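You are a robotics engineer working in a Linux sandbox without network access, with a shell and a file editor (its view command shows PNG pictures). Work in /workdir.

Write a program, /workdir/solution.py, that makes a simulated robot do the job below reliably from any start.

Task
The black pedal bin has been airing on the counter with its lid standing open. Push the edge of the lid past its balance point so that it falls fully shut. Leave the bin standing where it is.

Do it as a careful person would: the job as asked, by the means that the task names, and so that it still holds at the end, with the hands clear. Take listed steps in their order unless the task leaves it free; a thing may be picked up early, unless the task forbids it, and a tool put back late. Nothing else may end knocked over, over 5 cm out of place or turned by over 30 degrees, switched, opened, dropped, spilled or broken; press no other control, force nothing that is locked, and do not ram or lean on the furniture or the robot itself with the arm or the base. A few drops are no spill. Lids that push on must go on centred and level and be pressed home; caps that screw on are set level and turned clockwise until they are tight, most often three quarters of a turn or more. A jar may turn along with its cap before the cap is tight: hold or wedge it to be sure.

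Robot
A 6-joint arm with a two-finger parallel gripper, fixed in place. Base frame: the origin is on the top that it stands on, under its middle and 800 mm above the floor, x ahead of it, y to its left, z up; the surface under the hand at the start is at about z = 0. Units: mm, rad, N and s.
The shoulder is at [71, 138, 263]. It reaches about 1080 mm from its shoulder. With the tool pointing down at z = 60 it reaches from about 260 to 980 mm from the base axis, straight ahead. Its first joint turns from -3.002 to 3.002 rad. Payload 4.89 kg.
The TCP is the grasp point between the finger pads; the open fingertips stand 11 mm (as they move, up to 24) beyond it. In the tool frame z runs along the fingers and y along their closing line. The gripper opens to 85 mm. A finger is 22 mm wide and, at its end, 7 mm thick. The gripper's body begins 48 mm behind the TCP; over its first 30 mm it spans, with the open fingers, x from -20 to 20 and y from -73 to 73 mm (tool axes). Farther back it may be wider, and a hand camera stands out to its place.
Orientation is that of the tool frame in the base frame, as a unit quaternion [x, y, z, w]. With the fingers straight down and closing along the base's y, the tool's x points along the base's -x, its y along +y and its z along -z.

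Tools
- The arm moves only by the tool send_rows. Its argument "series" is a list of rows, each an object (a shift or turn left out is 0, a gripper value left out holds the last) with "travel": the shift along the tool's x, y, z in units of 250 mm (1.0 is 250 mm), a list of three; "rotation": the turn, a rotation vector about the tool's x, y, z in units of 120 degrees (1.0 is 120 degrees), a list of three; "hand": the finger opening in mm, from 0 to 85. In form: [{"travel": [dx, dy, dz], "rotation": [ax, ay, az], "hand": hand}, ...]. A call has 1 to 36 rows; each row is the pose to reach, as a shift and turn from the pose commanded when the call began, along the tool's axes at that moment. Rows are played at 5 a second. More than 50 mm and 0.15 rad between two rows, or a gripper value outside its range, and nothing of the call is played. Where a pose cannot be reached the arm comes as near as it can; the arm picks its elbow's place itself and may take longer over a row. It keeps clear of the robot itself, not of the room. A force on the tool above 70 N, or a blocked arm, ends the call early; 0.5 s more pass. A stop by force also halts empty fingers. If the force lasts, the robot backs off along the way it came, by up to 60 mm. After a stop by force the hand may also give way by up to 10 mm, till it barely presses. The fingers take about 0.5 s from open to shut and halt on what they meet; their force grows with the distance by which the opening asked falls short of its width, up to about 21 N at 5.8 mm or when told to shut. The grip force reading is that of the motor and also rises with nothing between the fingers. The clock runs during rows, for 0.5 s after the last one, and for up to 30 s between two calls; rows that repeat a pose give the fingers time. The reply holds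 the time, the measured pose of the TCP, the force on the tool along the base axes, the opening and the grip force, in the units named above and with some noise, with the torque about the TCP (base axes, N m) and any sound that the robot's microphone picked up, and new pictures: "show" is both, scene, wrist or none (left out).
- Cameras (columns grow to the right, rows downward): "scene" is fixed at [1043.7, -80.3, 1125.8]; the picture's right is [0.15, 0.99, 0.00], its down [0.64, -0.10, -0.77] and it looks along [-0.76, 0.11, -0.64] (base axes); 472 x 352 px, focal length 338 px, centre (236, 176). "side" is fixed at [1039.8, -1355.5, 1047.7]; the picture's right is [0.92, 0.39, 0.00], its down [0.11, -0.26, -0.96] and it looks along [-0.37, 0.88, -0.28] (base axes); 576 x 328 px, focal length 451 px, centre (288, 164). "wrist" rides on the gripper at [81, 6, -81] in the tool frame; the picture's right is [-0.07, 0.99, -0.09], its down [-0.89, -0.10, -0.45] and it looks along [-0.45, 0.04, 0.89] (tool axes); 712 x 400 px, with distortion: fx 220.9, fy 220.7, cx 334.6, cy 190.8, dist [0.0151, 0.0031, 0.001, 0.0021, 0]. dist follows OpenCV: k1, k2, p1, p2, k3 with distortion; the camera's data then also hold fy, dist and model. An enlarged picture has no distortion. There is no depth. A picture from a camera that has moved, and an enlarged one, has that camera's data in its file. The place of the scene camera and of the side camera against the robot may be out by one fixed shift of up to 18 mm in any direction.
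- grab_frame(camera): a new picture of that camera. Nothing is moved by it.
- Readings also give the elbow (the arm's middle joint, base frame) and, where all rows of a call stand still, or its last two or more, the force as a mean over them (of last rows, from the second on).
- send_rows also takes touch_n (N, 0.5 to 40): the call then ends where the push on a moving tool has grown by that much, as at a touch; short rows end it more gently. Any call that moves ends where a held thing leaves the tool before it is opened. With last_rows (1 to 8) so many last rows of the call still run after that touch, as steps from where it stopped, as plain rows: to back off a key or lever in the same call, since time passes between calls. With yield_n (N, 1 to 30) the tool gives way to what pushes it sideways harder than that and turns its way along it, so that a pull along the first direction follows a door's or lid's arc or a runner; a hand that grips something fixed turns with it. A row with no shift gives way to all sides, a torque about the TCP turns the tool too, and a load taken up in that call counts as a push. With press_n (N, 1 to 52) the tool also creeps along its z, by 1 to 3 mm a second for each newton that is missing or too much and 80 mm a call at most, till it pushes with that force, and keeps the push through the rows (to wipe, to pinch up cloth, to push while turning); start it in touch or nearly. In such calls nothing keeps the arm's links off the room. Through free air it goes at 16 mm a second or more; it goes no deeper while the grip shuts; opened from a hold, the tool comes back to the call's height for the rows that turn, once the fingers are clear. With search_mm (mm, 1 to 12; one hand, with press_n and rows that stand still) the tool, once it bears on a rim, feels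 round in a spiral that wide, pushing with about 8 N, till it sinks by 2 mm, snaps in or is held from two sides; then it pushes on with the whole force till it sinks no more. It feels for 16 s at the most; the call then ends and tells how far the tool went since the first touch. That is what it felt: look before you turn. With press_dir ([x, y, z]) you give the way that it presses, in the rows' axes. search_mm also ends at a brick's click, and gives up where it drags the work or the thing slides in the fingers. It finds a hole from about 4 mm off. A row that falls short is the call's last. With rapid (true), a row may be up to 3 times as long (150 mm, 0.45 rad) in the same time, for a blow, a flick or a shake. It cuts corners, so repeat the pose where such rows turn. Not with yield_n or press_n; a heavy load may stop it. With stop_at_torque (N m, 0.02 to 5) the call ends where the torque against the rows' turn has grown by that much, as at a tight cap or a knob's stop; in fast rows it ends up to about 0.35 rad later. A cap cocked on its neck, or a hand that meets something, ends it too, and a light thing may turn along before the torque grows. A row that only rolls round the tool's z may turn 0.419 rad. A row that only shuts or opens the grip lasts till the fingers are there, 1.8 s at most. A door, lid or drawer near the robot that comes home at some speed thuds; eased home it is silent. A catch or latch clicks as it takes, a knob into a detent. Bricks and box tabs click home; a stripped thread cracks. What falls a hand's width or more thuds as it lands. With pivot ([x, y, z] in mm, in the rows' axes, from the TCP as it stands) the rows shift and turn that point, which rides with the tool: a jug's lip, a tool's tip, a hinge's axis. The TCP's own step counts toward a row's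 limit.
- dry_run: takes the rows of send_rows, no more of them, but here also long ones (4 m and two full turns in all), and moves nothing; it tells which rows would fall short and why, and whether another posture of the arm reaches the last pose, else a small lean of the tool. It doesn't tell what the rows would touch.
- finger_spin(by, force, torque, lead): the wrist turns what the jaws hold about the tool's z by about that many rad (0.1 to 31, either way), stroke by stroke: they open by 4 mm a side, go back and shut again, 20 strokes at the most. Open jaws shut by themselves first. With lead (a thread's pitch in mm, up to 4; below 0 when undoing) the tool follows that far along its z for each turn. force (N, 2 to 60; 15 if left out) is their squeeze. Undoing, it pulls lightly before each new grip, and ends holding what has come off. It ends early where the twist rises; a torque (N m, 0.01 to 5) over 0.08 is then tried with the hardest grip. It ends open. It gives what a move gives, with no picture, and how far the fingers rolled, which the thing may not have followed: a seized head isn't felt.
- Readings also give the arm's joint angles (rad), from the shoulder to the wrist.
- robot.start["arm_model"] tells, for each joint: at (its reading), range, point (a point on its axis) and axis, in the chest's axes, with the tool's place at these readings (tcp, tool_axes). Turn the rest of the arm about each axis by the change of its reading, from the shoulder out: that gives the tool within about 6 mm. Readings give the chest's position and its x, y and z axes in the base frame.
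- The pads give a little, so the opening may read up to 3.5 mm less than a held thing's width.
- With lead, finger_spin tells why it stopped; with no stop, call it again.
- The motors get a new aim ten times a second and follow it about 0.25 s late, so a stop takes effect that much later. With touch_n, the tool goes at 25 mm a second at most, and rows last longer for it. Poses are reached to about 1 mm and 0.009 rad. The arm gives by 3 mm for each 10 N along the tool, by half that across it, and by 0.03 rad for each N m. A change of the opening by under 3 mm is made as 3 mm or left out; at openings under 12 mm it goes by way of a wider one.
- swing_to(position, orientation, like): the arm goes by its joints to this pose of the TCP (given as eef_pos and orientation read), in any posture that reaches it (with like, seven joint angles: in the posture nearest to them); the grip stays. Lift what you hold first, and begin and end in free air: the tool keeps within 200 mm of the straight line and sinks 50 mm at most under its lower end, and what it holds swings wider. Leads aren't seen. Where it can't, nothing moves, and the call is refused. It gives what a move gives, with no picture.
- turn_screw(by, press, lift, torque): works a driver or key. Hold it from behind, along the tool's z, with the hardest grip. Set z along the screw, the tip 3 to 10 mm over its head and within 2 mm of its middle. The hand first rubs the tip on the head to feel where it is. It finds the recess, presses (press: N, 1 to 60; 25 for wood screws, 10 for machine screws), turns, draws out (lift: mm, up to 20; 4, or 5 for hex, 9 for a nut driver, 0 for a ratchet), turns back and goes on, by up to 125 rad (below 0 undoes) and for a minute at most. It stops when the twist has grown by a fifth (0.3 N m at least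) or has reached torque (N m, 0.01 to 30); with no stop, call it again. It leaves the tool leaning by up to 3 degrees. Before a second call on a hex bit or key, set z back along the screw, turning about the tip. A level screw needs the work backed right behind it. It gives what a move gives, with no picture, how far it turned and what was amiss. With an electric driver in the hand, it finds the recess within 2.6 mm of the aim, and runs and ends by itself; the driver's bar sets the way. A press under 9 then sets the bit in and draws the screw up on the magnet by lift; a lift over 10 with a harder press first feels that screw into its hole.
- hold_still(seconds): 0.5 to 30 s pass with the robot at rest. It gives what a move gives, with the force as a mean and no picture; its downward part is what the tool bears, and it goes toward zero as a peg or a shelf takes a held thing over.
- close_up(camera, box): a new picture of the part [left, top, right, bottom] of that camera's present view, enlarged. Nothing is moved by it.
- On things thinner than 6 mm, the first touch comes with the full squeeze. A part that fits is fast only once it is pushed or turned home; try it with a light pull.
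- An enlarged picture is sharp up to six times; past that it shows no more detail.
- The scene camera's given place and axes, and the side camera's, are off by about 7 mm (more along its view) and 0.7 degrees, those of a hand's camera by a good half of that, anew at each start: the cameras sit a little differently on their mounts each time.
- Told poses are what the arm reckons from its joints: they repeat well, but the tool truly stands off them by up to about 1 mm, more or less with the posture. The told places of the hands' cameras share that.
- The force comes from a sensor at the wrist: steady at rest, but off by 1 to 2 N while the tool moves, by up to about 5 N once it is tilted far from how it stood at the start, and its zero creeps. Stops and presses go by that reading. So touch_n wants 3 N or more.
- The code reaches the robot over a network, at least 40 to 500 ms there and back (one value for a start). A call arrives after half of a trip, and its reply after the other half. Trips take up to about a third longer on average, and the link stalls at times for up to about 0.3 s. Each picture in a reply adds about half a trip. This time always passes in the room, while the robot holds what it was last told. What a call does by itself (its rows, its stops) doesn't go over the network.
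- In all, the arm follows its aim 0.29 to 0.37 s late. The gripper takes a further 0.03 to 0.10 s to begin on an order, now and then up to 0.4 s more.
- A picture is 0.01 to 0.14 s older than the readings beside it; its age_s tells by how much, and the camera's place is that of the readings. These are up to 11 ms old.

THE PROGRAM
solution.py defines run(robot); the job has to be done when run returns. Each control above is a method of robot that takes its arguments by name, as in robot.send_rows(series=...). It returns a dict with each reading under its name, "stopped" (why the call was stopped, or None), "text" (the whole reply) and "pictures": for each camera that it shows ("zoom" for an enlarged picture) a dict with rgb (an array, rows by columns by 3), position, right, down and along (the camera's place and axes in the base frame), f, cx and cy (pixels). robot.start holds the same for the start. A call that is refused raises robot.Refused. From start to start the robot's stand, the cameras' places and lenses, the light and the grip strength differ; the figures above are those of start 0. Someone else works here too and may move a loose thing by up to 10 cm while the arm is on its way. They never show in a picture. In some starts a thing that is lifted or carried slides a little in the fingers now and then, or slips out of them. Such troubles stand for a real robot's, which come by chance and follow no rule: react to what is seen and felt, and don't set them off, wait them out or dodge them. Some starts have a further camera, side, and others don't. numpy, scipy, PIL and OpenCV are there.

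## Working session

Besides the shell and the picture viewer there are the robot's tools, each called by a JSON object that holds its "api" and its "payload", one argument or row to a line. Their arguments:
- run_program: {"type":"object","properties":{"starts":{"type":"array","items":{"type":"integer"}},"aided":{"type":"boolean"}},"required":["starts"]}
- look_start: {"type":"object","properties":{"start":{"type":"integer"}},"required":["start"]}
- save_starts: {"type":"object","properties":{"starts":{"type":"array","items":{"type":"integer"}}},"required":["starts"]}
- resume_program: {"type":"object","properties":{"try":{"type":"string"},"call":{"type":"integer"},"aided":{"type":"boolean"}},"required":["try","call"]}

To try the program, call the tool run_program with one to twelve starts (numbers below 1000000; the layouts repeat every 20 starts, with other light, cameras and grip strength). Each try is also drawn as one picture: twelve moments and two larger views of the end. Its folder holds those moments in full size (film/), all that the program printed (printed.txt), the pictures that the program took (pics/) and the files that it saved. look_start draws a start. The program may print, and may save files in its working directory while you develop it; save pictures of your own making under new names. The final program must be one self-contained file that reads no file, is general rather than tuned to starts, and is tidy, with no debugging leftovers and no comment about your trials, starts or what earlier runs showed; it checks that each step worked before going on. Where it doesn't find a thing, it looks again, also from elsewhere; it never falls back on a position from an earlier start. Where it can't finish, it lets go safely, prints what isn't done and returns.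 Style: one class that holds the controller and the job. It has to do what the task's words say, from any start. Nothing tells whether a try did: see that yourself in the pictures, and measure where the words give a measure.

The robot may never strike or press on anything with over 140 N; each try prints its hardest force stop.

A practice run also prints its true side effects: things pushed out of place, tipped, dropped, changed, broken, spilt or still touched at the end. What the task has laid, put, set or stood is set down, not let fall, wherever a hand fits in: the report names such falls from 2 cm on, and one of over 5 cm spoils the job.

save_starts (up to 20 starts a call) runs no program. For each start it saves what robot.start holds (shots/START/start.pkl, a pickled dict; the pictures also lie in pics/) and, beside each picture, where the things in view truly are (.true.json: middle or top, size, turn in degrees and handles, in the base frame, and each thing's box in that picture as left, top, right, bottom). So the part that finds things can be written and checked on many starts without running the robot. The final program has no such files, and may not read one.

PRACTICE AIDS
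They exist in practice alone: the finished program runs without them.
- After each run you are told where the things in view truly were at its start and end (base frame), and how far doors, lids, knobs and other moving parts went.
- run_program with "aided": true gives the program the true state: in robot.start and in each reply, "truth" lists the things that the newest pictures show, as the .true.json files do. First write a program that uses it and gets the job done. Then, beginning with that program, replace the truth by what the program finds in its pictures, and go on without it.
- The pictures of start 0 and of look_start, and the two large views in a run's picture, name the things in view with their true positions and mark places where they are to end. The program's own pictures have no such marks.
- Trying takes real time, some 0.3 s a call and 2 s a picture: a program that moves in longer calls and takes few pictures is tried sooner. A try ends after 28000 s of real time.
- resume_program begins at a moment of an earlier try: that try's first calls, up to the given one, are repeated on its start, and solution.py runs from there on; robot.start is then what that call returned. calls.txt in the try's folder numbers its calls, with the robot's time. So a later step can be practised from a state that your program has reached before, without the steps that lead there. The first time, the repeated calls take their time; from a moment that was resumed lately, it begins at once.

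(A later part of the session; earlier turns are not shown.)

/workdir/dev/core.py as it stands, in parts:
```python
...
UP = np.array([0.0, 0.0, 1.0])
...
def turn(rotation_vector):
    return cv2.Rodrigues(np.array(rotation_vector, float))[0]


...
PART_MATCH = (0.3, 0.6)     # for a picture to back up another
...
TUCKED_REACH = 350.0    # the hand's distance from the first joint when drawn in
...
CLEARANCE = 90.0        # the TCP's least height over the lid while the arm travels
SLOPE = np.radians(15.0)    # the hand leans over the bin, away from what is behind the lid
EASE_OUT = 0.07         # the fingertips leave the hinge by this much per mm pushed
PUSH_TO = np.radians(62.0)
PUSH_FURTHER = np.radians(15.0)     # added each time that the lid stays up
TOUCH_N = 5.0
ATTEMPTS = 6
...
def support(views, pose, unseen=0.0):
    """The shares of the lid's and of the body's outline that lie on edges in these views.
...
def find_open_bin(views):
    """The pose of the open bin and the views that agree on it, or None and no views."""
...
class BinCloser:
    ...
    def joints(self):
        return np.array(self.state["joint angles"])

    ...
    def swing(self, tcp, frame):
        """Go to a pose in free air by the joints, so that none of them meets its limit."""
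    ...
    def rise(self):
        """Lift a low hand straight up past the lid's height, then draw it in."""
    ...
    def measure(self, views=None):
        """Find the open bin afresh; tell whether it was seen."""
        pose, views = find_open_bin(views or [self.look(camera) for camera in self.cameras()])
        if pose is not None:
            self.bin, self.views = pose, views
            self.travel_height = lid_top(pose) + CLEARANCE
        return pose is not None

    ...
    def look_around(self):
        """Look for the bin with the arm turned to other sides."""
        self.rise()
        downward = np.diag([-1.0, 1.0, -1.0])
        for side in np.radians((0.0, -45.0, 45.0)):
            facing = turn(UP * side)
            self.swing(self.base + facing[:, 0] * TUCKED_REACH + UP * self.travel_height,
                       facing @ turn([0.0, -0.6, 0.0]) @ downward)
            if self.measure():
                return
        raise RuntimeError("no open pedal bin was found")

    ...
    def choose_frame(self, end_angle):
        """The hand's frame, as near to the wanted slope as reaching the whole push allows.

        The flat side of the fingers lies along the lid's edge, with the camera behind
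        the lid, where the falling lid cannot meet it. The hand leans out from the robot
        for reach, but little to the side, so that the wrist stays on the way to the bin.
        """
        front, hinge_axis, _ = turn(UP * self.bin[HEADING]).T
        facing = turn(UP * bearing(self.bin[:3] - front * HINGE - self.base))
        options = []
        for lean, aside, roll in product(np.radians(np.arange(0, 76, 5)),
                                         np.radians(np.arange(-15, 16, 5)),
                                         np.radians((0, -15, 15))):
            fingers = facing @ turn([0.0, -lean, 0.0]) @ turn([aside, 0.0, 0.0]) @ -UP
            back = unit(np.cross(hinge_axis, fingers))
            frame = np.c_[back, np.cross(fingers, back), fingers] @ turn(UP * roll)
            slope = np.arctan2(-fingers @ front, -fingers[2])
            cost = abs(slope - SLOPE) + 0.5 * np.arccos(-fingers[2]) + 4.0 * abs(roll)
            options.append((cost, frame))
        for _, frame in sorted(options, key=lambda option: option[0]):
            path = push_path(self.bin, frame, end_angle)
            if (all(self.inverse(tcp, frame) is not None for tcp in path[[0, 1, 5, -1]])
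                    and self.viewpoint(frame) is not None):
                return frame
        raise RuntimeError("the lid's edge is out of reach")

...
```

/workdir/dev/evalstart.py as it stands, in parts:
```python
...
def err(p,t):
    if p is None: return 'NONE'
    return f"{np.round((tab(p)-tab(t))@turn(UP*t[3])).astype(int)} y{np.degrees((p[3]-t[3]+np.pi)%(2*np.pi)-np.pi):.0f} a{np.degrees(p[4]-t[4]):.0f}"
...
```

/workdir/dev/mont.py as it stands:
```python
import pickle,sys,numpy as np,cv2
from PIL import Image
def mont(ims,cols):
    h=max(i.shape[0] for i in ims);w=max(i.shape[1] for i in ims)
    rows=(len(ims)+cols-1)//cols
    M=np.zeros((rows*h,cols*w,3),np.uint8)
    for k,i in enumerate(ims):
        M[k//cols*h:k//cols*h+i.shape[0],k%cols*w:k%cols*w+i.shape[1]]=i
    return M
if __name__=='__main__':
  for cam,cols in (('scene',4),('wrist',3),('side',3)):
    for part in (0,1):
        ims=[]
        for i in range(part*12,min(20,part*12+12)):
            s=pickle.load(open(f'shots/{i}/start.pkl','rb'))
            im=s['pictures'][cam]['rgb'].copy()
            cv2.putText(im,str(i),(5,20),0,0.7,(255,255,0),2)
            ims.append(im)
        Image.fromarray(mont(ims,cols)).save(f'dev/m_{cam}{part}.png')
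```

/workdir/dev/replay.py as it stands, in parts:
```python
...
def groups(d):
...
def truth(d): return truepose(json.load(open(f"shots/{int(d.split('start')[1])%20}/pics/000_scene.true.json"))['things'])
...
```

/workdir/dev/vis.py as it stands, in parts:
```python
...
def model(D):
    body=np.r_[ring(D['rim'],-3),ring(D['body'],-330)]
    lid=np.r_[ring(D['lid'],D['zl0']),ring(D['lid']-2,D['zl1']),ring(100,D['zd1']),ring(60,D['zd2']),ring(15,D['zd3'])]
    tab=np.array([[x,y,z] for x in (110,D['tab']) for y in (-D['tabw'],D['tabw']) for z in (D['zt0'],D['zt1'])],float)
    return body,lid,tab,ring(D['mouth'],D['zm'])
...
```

{"api": "run_program", "payload": {
  "starts": [110,113,100,105,115,116,118,39],
  "aided": true
}}

```text
start 110: the program ran to its end; ended at 47 s after 19 calls; force stops 0; side effects: none; picture: runs/007_start110/film.png
truly, at the start (base frame, mm): pedal bin lid middle [549.0, -341.0, 472.0], turned to 94.0 degrees (shut 0.0, open 94.0)
truly, at the end (base frame, mm): pedal bin lid middle [486.0, -476.0, 361.0], turned to -0.0 degrees (shut 0.0, open 94.0)
truly, parts that move: pedal bin lid turns from 0 (shut) to 94 (open) degrees: 94 at the start, -0 to 94 on the way, -0 at the end
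  MEASURE True err [0 6 4] y-0.1 a0.2 s0.996 sc[0.83 0.84] si[0.94 0.89] wr[0.76 0.95]
   TRUE [539.0, -362.0, 347.0] [-0.9, 0.43, 0.0] -0.0
  SHUTFIT 1.3 [0.94 0.98]
Done: the lid has fallen shut and the hand is clear.

start 113: the program ran to its end; ended at 43 s after 19 calls; force stops 0; side effects: none; picture: runs/007_start113/film.png
truly, at the start (base frame, mm): pedal bin lid middle [608.0, -467.0, 471.0], turned to 94.0 degrees (shut 0.0, open 94.0)
truly, at the end (base frame, mm): pedal bin lid middle [490.0, -558.0, 360.0], turned to -0.0 degrees (shut 0.0, open 94.0)
truly, parts that move: pedal bin lid turns from 0 (shut) to 94 (open) degrees: 94 at the start, -0 to 94 on the way, -0 at the end
  MEASURE True err [ 3  3 -1] y-0.0 a0.1 s0.996 sc[0.94 0.87] si[1.   0.95] wr[0.66 0.96]
   TRUE [590.0, -481.0, 346.0] [-0.61, 0.79, 0.0] -0.0
  SHUTFIT 0.2 [0.93 1.  ]
Done: the lid has fallen shut and the hand is clear.

start 100: the program ran to its end; ended at 40 s after 18 calls; force stops 0; side effects: spatula is still touched; picture: runs/007_start100/film.png
truly, at the start (base frame, mm): pedal bin lid middle [426.0, 74.0, 474.0], turned to 94.0 degrees (shut 0.0, open 94.0); suji canister lid middle [501.0, 524.0, 785.0], turned -38.0 degrees; suji canister middle [501.0, 524.0, 725.0], turned -38.0 degrees; besan canister lid middle [635.0, 505.0, 770.0], turned 11.0 degrees; besan canister middle [635.0, 505.0, 717.0], turned 11.0 degrees
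truly, at the end (base frame, mm): pedal bin lid middle [544.0, -17.0, 363.0], turned to -0.0 degrees (shut 0.0, open 94.0)
truly, parts that move: pedal bin lid turns from 0 (shut) to 94 (open) degrees: 94 at the start, -0 to 94 on the way, -0 at the end
  MEASURE True err [1 0 6] y0.1 a0.4 s0.994 sc[0.63 0.95] si[0.92 0.85] wr[0.75 1.  ]
   TRUE [444.0, 60.0, 349.0] [-0.61, -0.79, 0.0] -0.0
  SHUTFIT 1.2 [0.85 0.95]
Done: the lid has fallen shut and the hand is clear.

start 105: the program ran to its end; ended at 52 s after 19 calls; force stops 0; side effects: none; picture: runs/007_start105/film.png
truly, at the start (base frame, mm): pedal bin lid middle [909.0, 195.0, 466.0], turned to 87.1 degrees (shut 0.0, open 94.0)
truly, at the end (base frame, mm): pedal bin lid middle [891.0, 63.0, 354.0], turned to -0.0 degrees (shut 0.0, open 94.0)
truly, parts that move: pedal bin lid turns from 0 (shut) to 94 (open) degrees: 87.1 at the start, -0 to 87.1 on the way, -0 at the end
  MEASURE True err [-5  6 -8] y-0.9 a0.2 s1.004 sc[0.97 0.9 ] si[0.99 0.89] wr[0.77 0.91]
   TRUE [908.0, 187.0, 340.0] [-0.99, 0.13, 0.0] -0.0
  SHUTFIT -0.8 [0.76 0.93]
Done: the lid has fallen shut and the hand is clear.

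start 115: the program ran to its end; ended at 39 s after 18 calls; force stops 0; side effects: none; picture: runs/007_start115/film.png
truly, at the start (base frame, mm): pedal bin lid middle [594.0, -338.0, 466.0], turned to 94.0 degrees (shut 0.0, open 94.0)
truly, at the end (base frame, mm): pedal bin lid middle [553.0, -481.0, 356.0], turned to -0.0 degrees (shut 0.0, open 94.0)
truly, parts that move: pedal bin lid turns from 0 (shut) to 94 (open) degrees: 94 at the start, -0 to 94 on the way, -0 at the end
  MEASURE True err [ 3  2 -2] y0.0 a0.2 s1.004 sc[0.97 0.95] si[0.82 0.95] wr[0.62 0.93]
   TRUE [588.0, -360.0, 341.0] [-0.96, 0.28, 0.0] -0.0
  SHUTFIT 0.6 [0.85 1.  ]
Done: the lid has fallen shut and the hand is clear.

start 116: the program ran to its end; ended at 51 s after 19 calls; force stops 0; side effects: none; picture: runs/007_start116/film.png
truly, at the start (base frame, mm): pedal bin lid middle [643.0, -464.0, 472.0], turned to 90.6 degrees (shut 0.0, open 94.0)
truly, at the end (base frame, mm): pedal bin lid middle [511.0, -516.0, 360.0], turned to -0.0 degrees (shut 0.0, open 94.0)
truly, parts that move: pedal bin lid turns from 0 (shut) to 94 (open) degrees: 90.6 at the start, -0 to 90.6 on the way, -0 at the end
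  MEASURE True err [-7  4 -6] y-0.5 a0.7 s1.005 sc[0.8  0.91] si[0.8 0.9] wr[0.88 0.79]
   TRUE [628.0, -469.0, 346.0] [-0.37, 0.93, 0.0] -0.0
  SHUTFIT 0.6 [0.84 0.94]
Done: the lid has fallen shut and the hand is clear.

start 118: the program ran to its end; ended at 50 s after 19 calls; force stops 0; side effects: none; picture: runs/007_start118/film.png
truly, at the start (base frame, mm): pedal bin lid middle [663.0, -491.0, 473.0], turned to 88.8 degrees (shut 0.0, open 94.0)
truly, at the end (base frame, mm): pedal bin lid middle [526.0, -485.0, 361.0], turned to -0.0 degrees (shut 0.0, open 94.0); suji canister lid middle [824.0, -46.0, 783.0], turned -101.0 degrees; suji canister middle [824.0, -46.0, 723.0], turned -101.0 degrees
truly, parts that move: pedal bin lid turns from 0 (shut) to 94 (open) degrees: 88.8 at the start, -0 to 88.8 on the way, -0 at the end
  MEASURE True err [11  2 -2] y-1.2 a-2.2 s1.003 sc[0.76 0.92] si[0.96 0.92] wr[0.49 0.82]
   TRUE [652.0, -491.0, 347.0] [0.04, 1.0, 0.0] -0.0
  SHUTFIT 0.7 [0.84 0.98]
Done: the lid has fallen shut and the hand is clear.

start 39: the program ran to its end; ended at 50 s after 19 calls; force stops 0; side effects: none; picture: runs/007_start39/film.png
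truly, at the start (base frame, mm): pedal bin lid middle [536.0, -359.0, 471.0], turned to 89.7 degrees (shut 0.0, open 94.0); kadai pan middle [447.0, 126.0, 192.0], turned -46.0 degrees; steel spatula middle [385.0, -35.0, 216.0], turned 55.0 degrees
truly, at the end (base frame, mm): pedal bin lid middle [517.0, -497.0, 359.0], turned to -0.0 degrees (shut 0.0, open 94.0)
truly, parts that move: pedal bin lid turns from 0 (shut) to 94 (open) degrees: 89.7 at the start, -0 to 89.7 on the way, -0 at the end
  MEASURE True err [ 0  5 -5] y0.3 a0.2 s0.994 sc[0.61 0.94] si[0.98 0.89] wr[0.8  0.91]
   TRUE [534.0, -372.0, 345.0] [-0.99, 0.14, 0.0] -0.0
  SHUTFIT 0.6 [0.87 1.  ]
Done: the lid has fallen shut and the hand is clear.
```

```bash
cd /workdir; python3 - <<'E'
import pickle,json,sys,numpy as np,cv2
sys.path.insert(0,'dev')
from mont import mont
from PIL import Image
for d in ('runs/007_start100','runs/005_start20'):
    log=pickle.load(open(d+'/log.pkl','rb'))
    print(d,[r['joint angles'][:2] for n,r in log if 'eef_pos' in r])
    print({str(t) for n,r in log for t in r.get('truth') or [] if 'spat' in t['name']})
log=pickle.load(open('runs/007_start100/log.pkl','rb'));ims=[]
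for cam in ('side','scene'):
    P=[r['pictures'][cam] for n,r in log if cam in r.get('pictures',{})]
    for p in (P[0],P[1],P[2],P[-1]):
        v=np.array([130,170,230])-p['position'];z=v@p['along'];u=p['cx']+p['f']*(v@p['right'])/z;w=p['cy']+p['f']*(v@p['down'])/z
        ims.append(cv2.warpAffine((255*(p['rgb']/255)**.7).astype(np.uint8),np.array([[3,0,165-3*u],[0,3,165-3*w]]),(330,330),flags=cv2.INTER_CUBIC))
Image.fromarray(mont(ims,4)).save('dev/a.png')
E
```

```text
runs/007_start100 [[0.286, -0.017], [-0.504, 0.215], [-0.517, 0.225], [-0.356, -0.216], [-0.286, -0.332], [-0.431, 0.031], [-0.431, 0.031], [-0.466, 0.166], [-0.518, 0.223]]
set()
runs/005_start20 [[-0.051, -0.45], [-0.054, -0.136], [-0.3, 0.25], [-0.307, 0.234], [-0.075, -0.218], [-0.084, -0.326], [-0.108, -0.298], [-0.138, -0.272], [-0.159, -0.237], [-0.188, -0.204], [-0.209, -0.178], [-0.225, -0.147], [-0.25, -0.122], [-0.265, -0.087], [-0.279, -0.058], [-0.279, -0.058], [-0.264, 0.026], [-0.307, 0.251]]
{"{'name': 'steel spatula', 'centre': [157.0, 243.0, 220.0], 'size': [298.0, 70.0, 3.0], 'yaw': 97.0, 'tilt': 9, 'foot_top_z': [194.0, 246.0]}"}
```

View /workdir/dev/a.png

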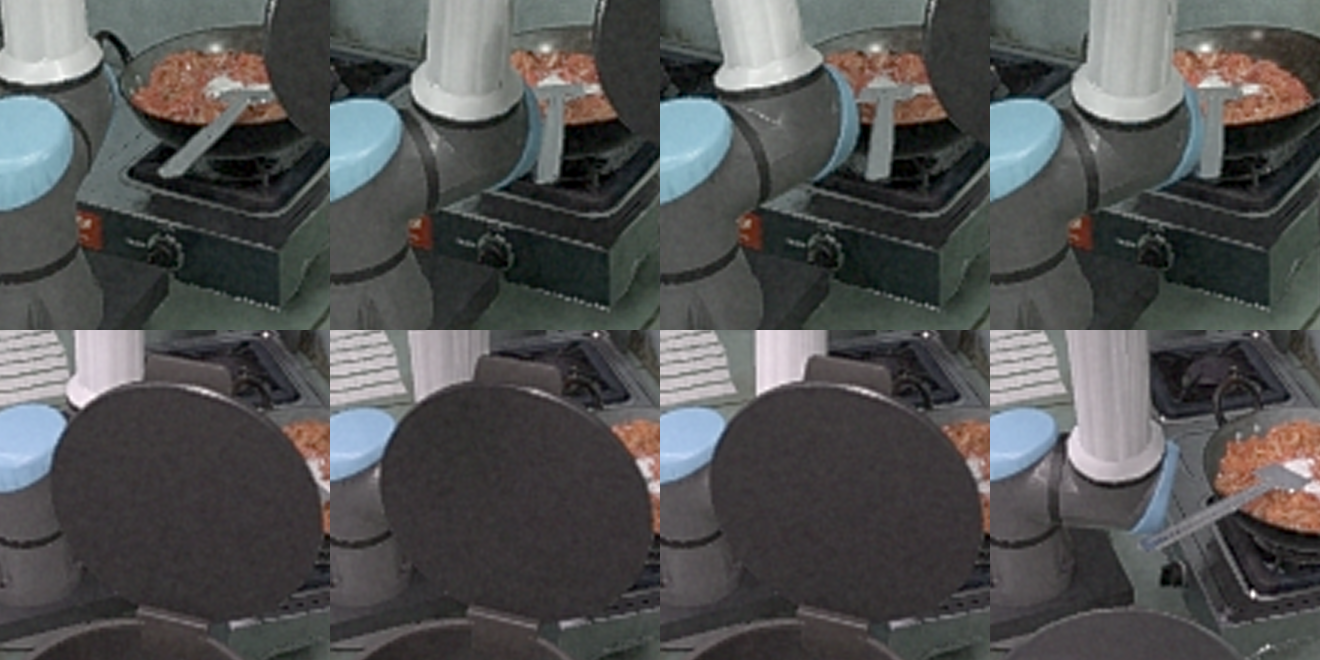

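```bash
cd /workdir; python3 - <<'E'
s=open('dev/core.py').read()
def rep(a,b):
    global s
    assert s.count(a)==1,a
    s=s.replace(a,b)
def between(a,b,new):
    global s
    i=s.index(a);j=s.index(b,i); s=s[:i]+new+s[j:]
rep("PUSH_TO = np.radians(62.0)","PUSH_TO = np.radians(72.0)          # the fingertips' last angle about the hinge")
rep("SLOPE = np.radians(15.0)    # the hand leans over the bin, away from what is behind the lid\n","")
rep("TOUCH_N = 5.0","""# The hand slopes over the bin, away from whatever is behind the lid. Where the lid shuts
# away from the robot it stays back instead, so that the low shoulder sweeps less far.
SLOPE_OVER, SLOPE_BACK = np.radians(15.0), np.radians(-8.0)
TOUCH_N = 5.0""")
rep("        options = []\n","        wanted = SLOPE_BACK if front @ facing[:, 0] > 0.4 else SLOPE_OVER\n        options = []\n")
rep("abs(slope - SLOPE)","abs(slope - wanted)")
between('        """Look for the bin with the arm','            if self.measure():\n                return\n        raise','''        """Look for the bin with the arm drawn in, as it stood at first and to both sides."""
        self.rise()
        leaning = turn([0.0, -0.6, 0.0]) @ np.diag([-1.0, 1.0, -1.0])
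        offset = (self.model.tcp - self.base) @ self.model.axes[1]
        for side in (0.0, 0.4, -0.4):
            facing = turn(UP * (self.model.joints[0] + side))
            self.swing(self.base + facing @ (TUCKED_REACH, offset, self.travel_height),
                       facing @ leaning)
''')
open('dev/core.py','w').write(s)
E
cat > dev/evalmoved.py <<'E'
import sys;sys.path.insert(0,'dev')
from replay import *
for d in sys.argv[1:]:
    c,G=groups(d); k=[i for i,g in enumerate(G) if i and g[-1].camera=='wrist'][0]
    p,A=find_open_bin([v for v in G[k] if v.camera!='side']); H=[g[0] for g in G[k:] if g[-1].camera!='wrist'][:2]
    if not H: continue
    for v in H: v.error=A[0].error
    out=np.min([support([v],p,1) for v in H],0).round(2)
    M=[np.array([support([H[-1]],p+np.r_[m*np.cos(t),m*np.sin(t),0,0,0,0],1) for t in np.arange(12)*np.pi/6]) for m in (15,25,50)]
    print(d.split('start')[1],err(p,truth(d)),out,'moved',*[m.max(0).round(2) for m in M],'pass',[int(np.all(m>=PART_MATCH,1).sum()) for m in M])
E
export OMP_NUM_THREADS=1; ls -d runs/007* runs/005* runs/006_start1{08,09,12} | xargs -n7 -P2 python3 dev/evalmoved.py | sort -n
```

```text
5 [-9  3 -1] y-1 a1 [0.89 0.88] moved [0.48 0.52] [0.29 0.32] [0.21 0.19] pass [0, 0, 0]
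20 [ 0  1 -1] y0 a0 [0.85 0.84] moved [0.48 0.62] [0.39 0.39] [0.31 0.28] pass [1, 0, 0]
21 [10  0 -3] y-0 a-0 [0.88 0.92] moved [0.42 0.59] [0.3  0.38] [0.23 0.31] pass [0, 0, 0]
39 [ 1  5 -5] y1 a0 [0.59 0.94] moved [0.44 0.45] [0.37 0.36] [0.28 0.21] pass [0, 0, 0]
100 [2 0 5] y0 a1 [0.67 0.95] moved [0.44 0.54] [0.32 0.41] [0.21 0.3 ] pass [0, 0, 0]
105 [ -5   8 -11] y-1 a0 [0.97 0.9 ] moved [0.41 0.54] [0.3 0.4] [0.24 0.23] pass [0, 0, 0]
108 [ 7 -2 -5] y0 a0 [0.84 0.85] moved [0.49 0.55] [0.37 0.43] [0.3  0.24] pass [0, 0, 0]
109 [-6  3 -1] y0 a1 [0.84 0.86] moved [0.51 0.67] [0.37 0.44] [0.28 0.33] pass [1, 0, 0]
110 [0 6 4] y-0 a0 [0.78 0.84] moved [0.46 0.55] [0.37 0.36] [0.31 0.31] pass [0, 0, 0]
112 [-7  3 -4] y-0 a-0 [0.98 0.9 ] moved [0.67 0.67] [0.48 0.7 ] [0.36 0.38] pass [2, 0, 0]
113 [ 2  4 -3] y0 a0 [0.87 0.85] moved [0.44 0.64] [0.36 0.36] [0.3  0.31] pass [1, 0, 0]
115 [ 4  3 -5] y-0 a0 [0.99 0.94] moved [0.42 0.65] [0.35 0.34] [0.19 0.3 ] pass [1, 0, 0]
116 [-6  4 -6] y-1 a1 [0.8 0.9] moved [0.42 0.65] [0.37 0.47] [0.3  0.31] pass [1, 0, 0]
118 [12  2 -3] y-2 a-2 [0.75 0.91] moved [0.5  0.52] [0.32 0.37] [0.26 0.34] pass [0, 0, 0]
```

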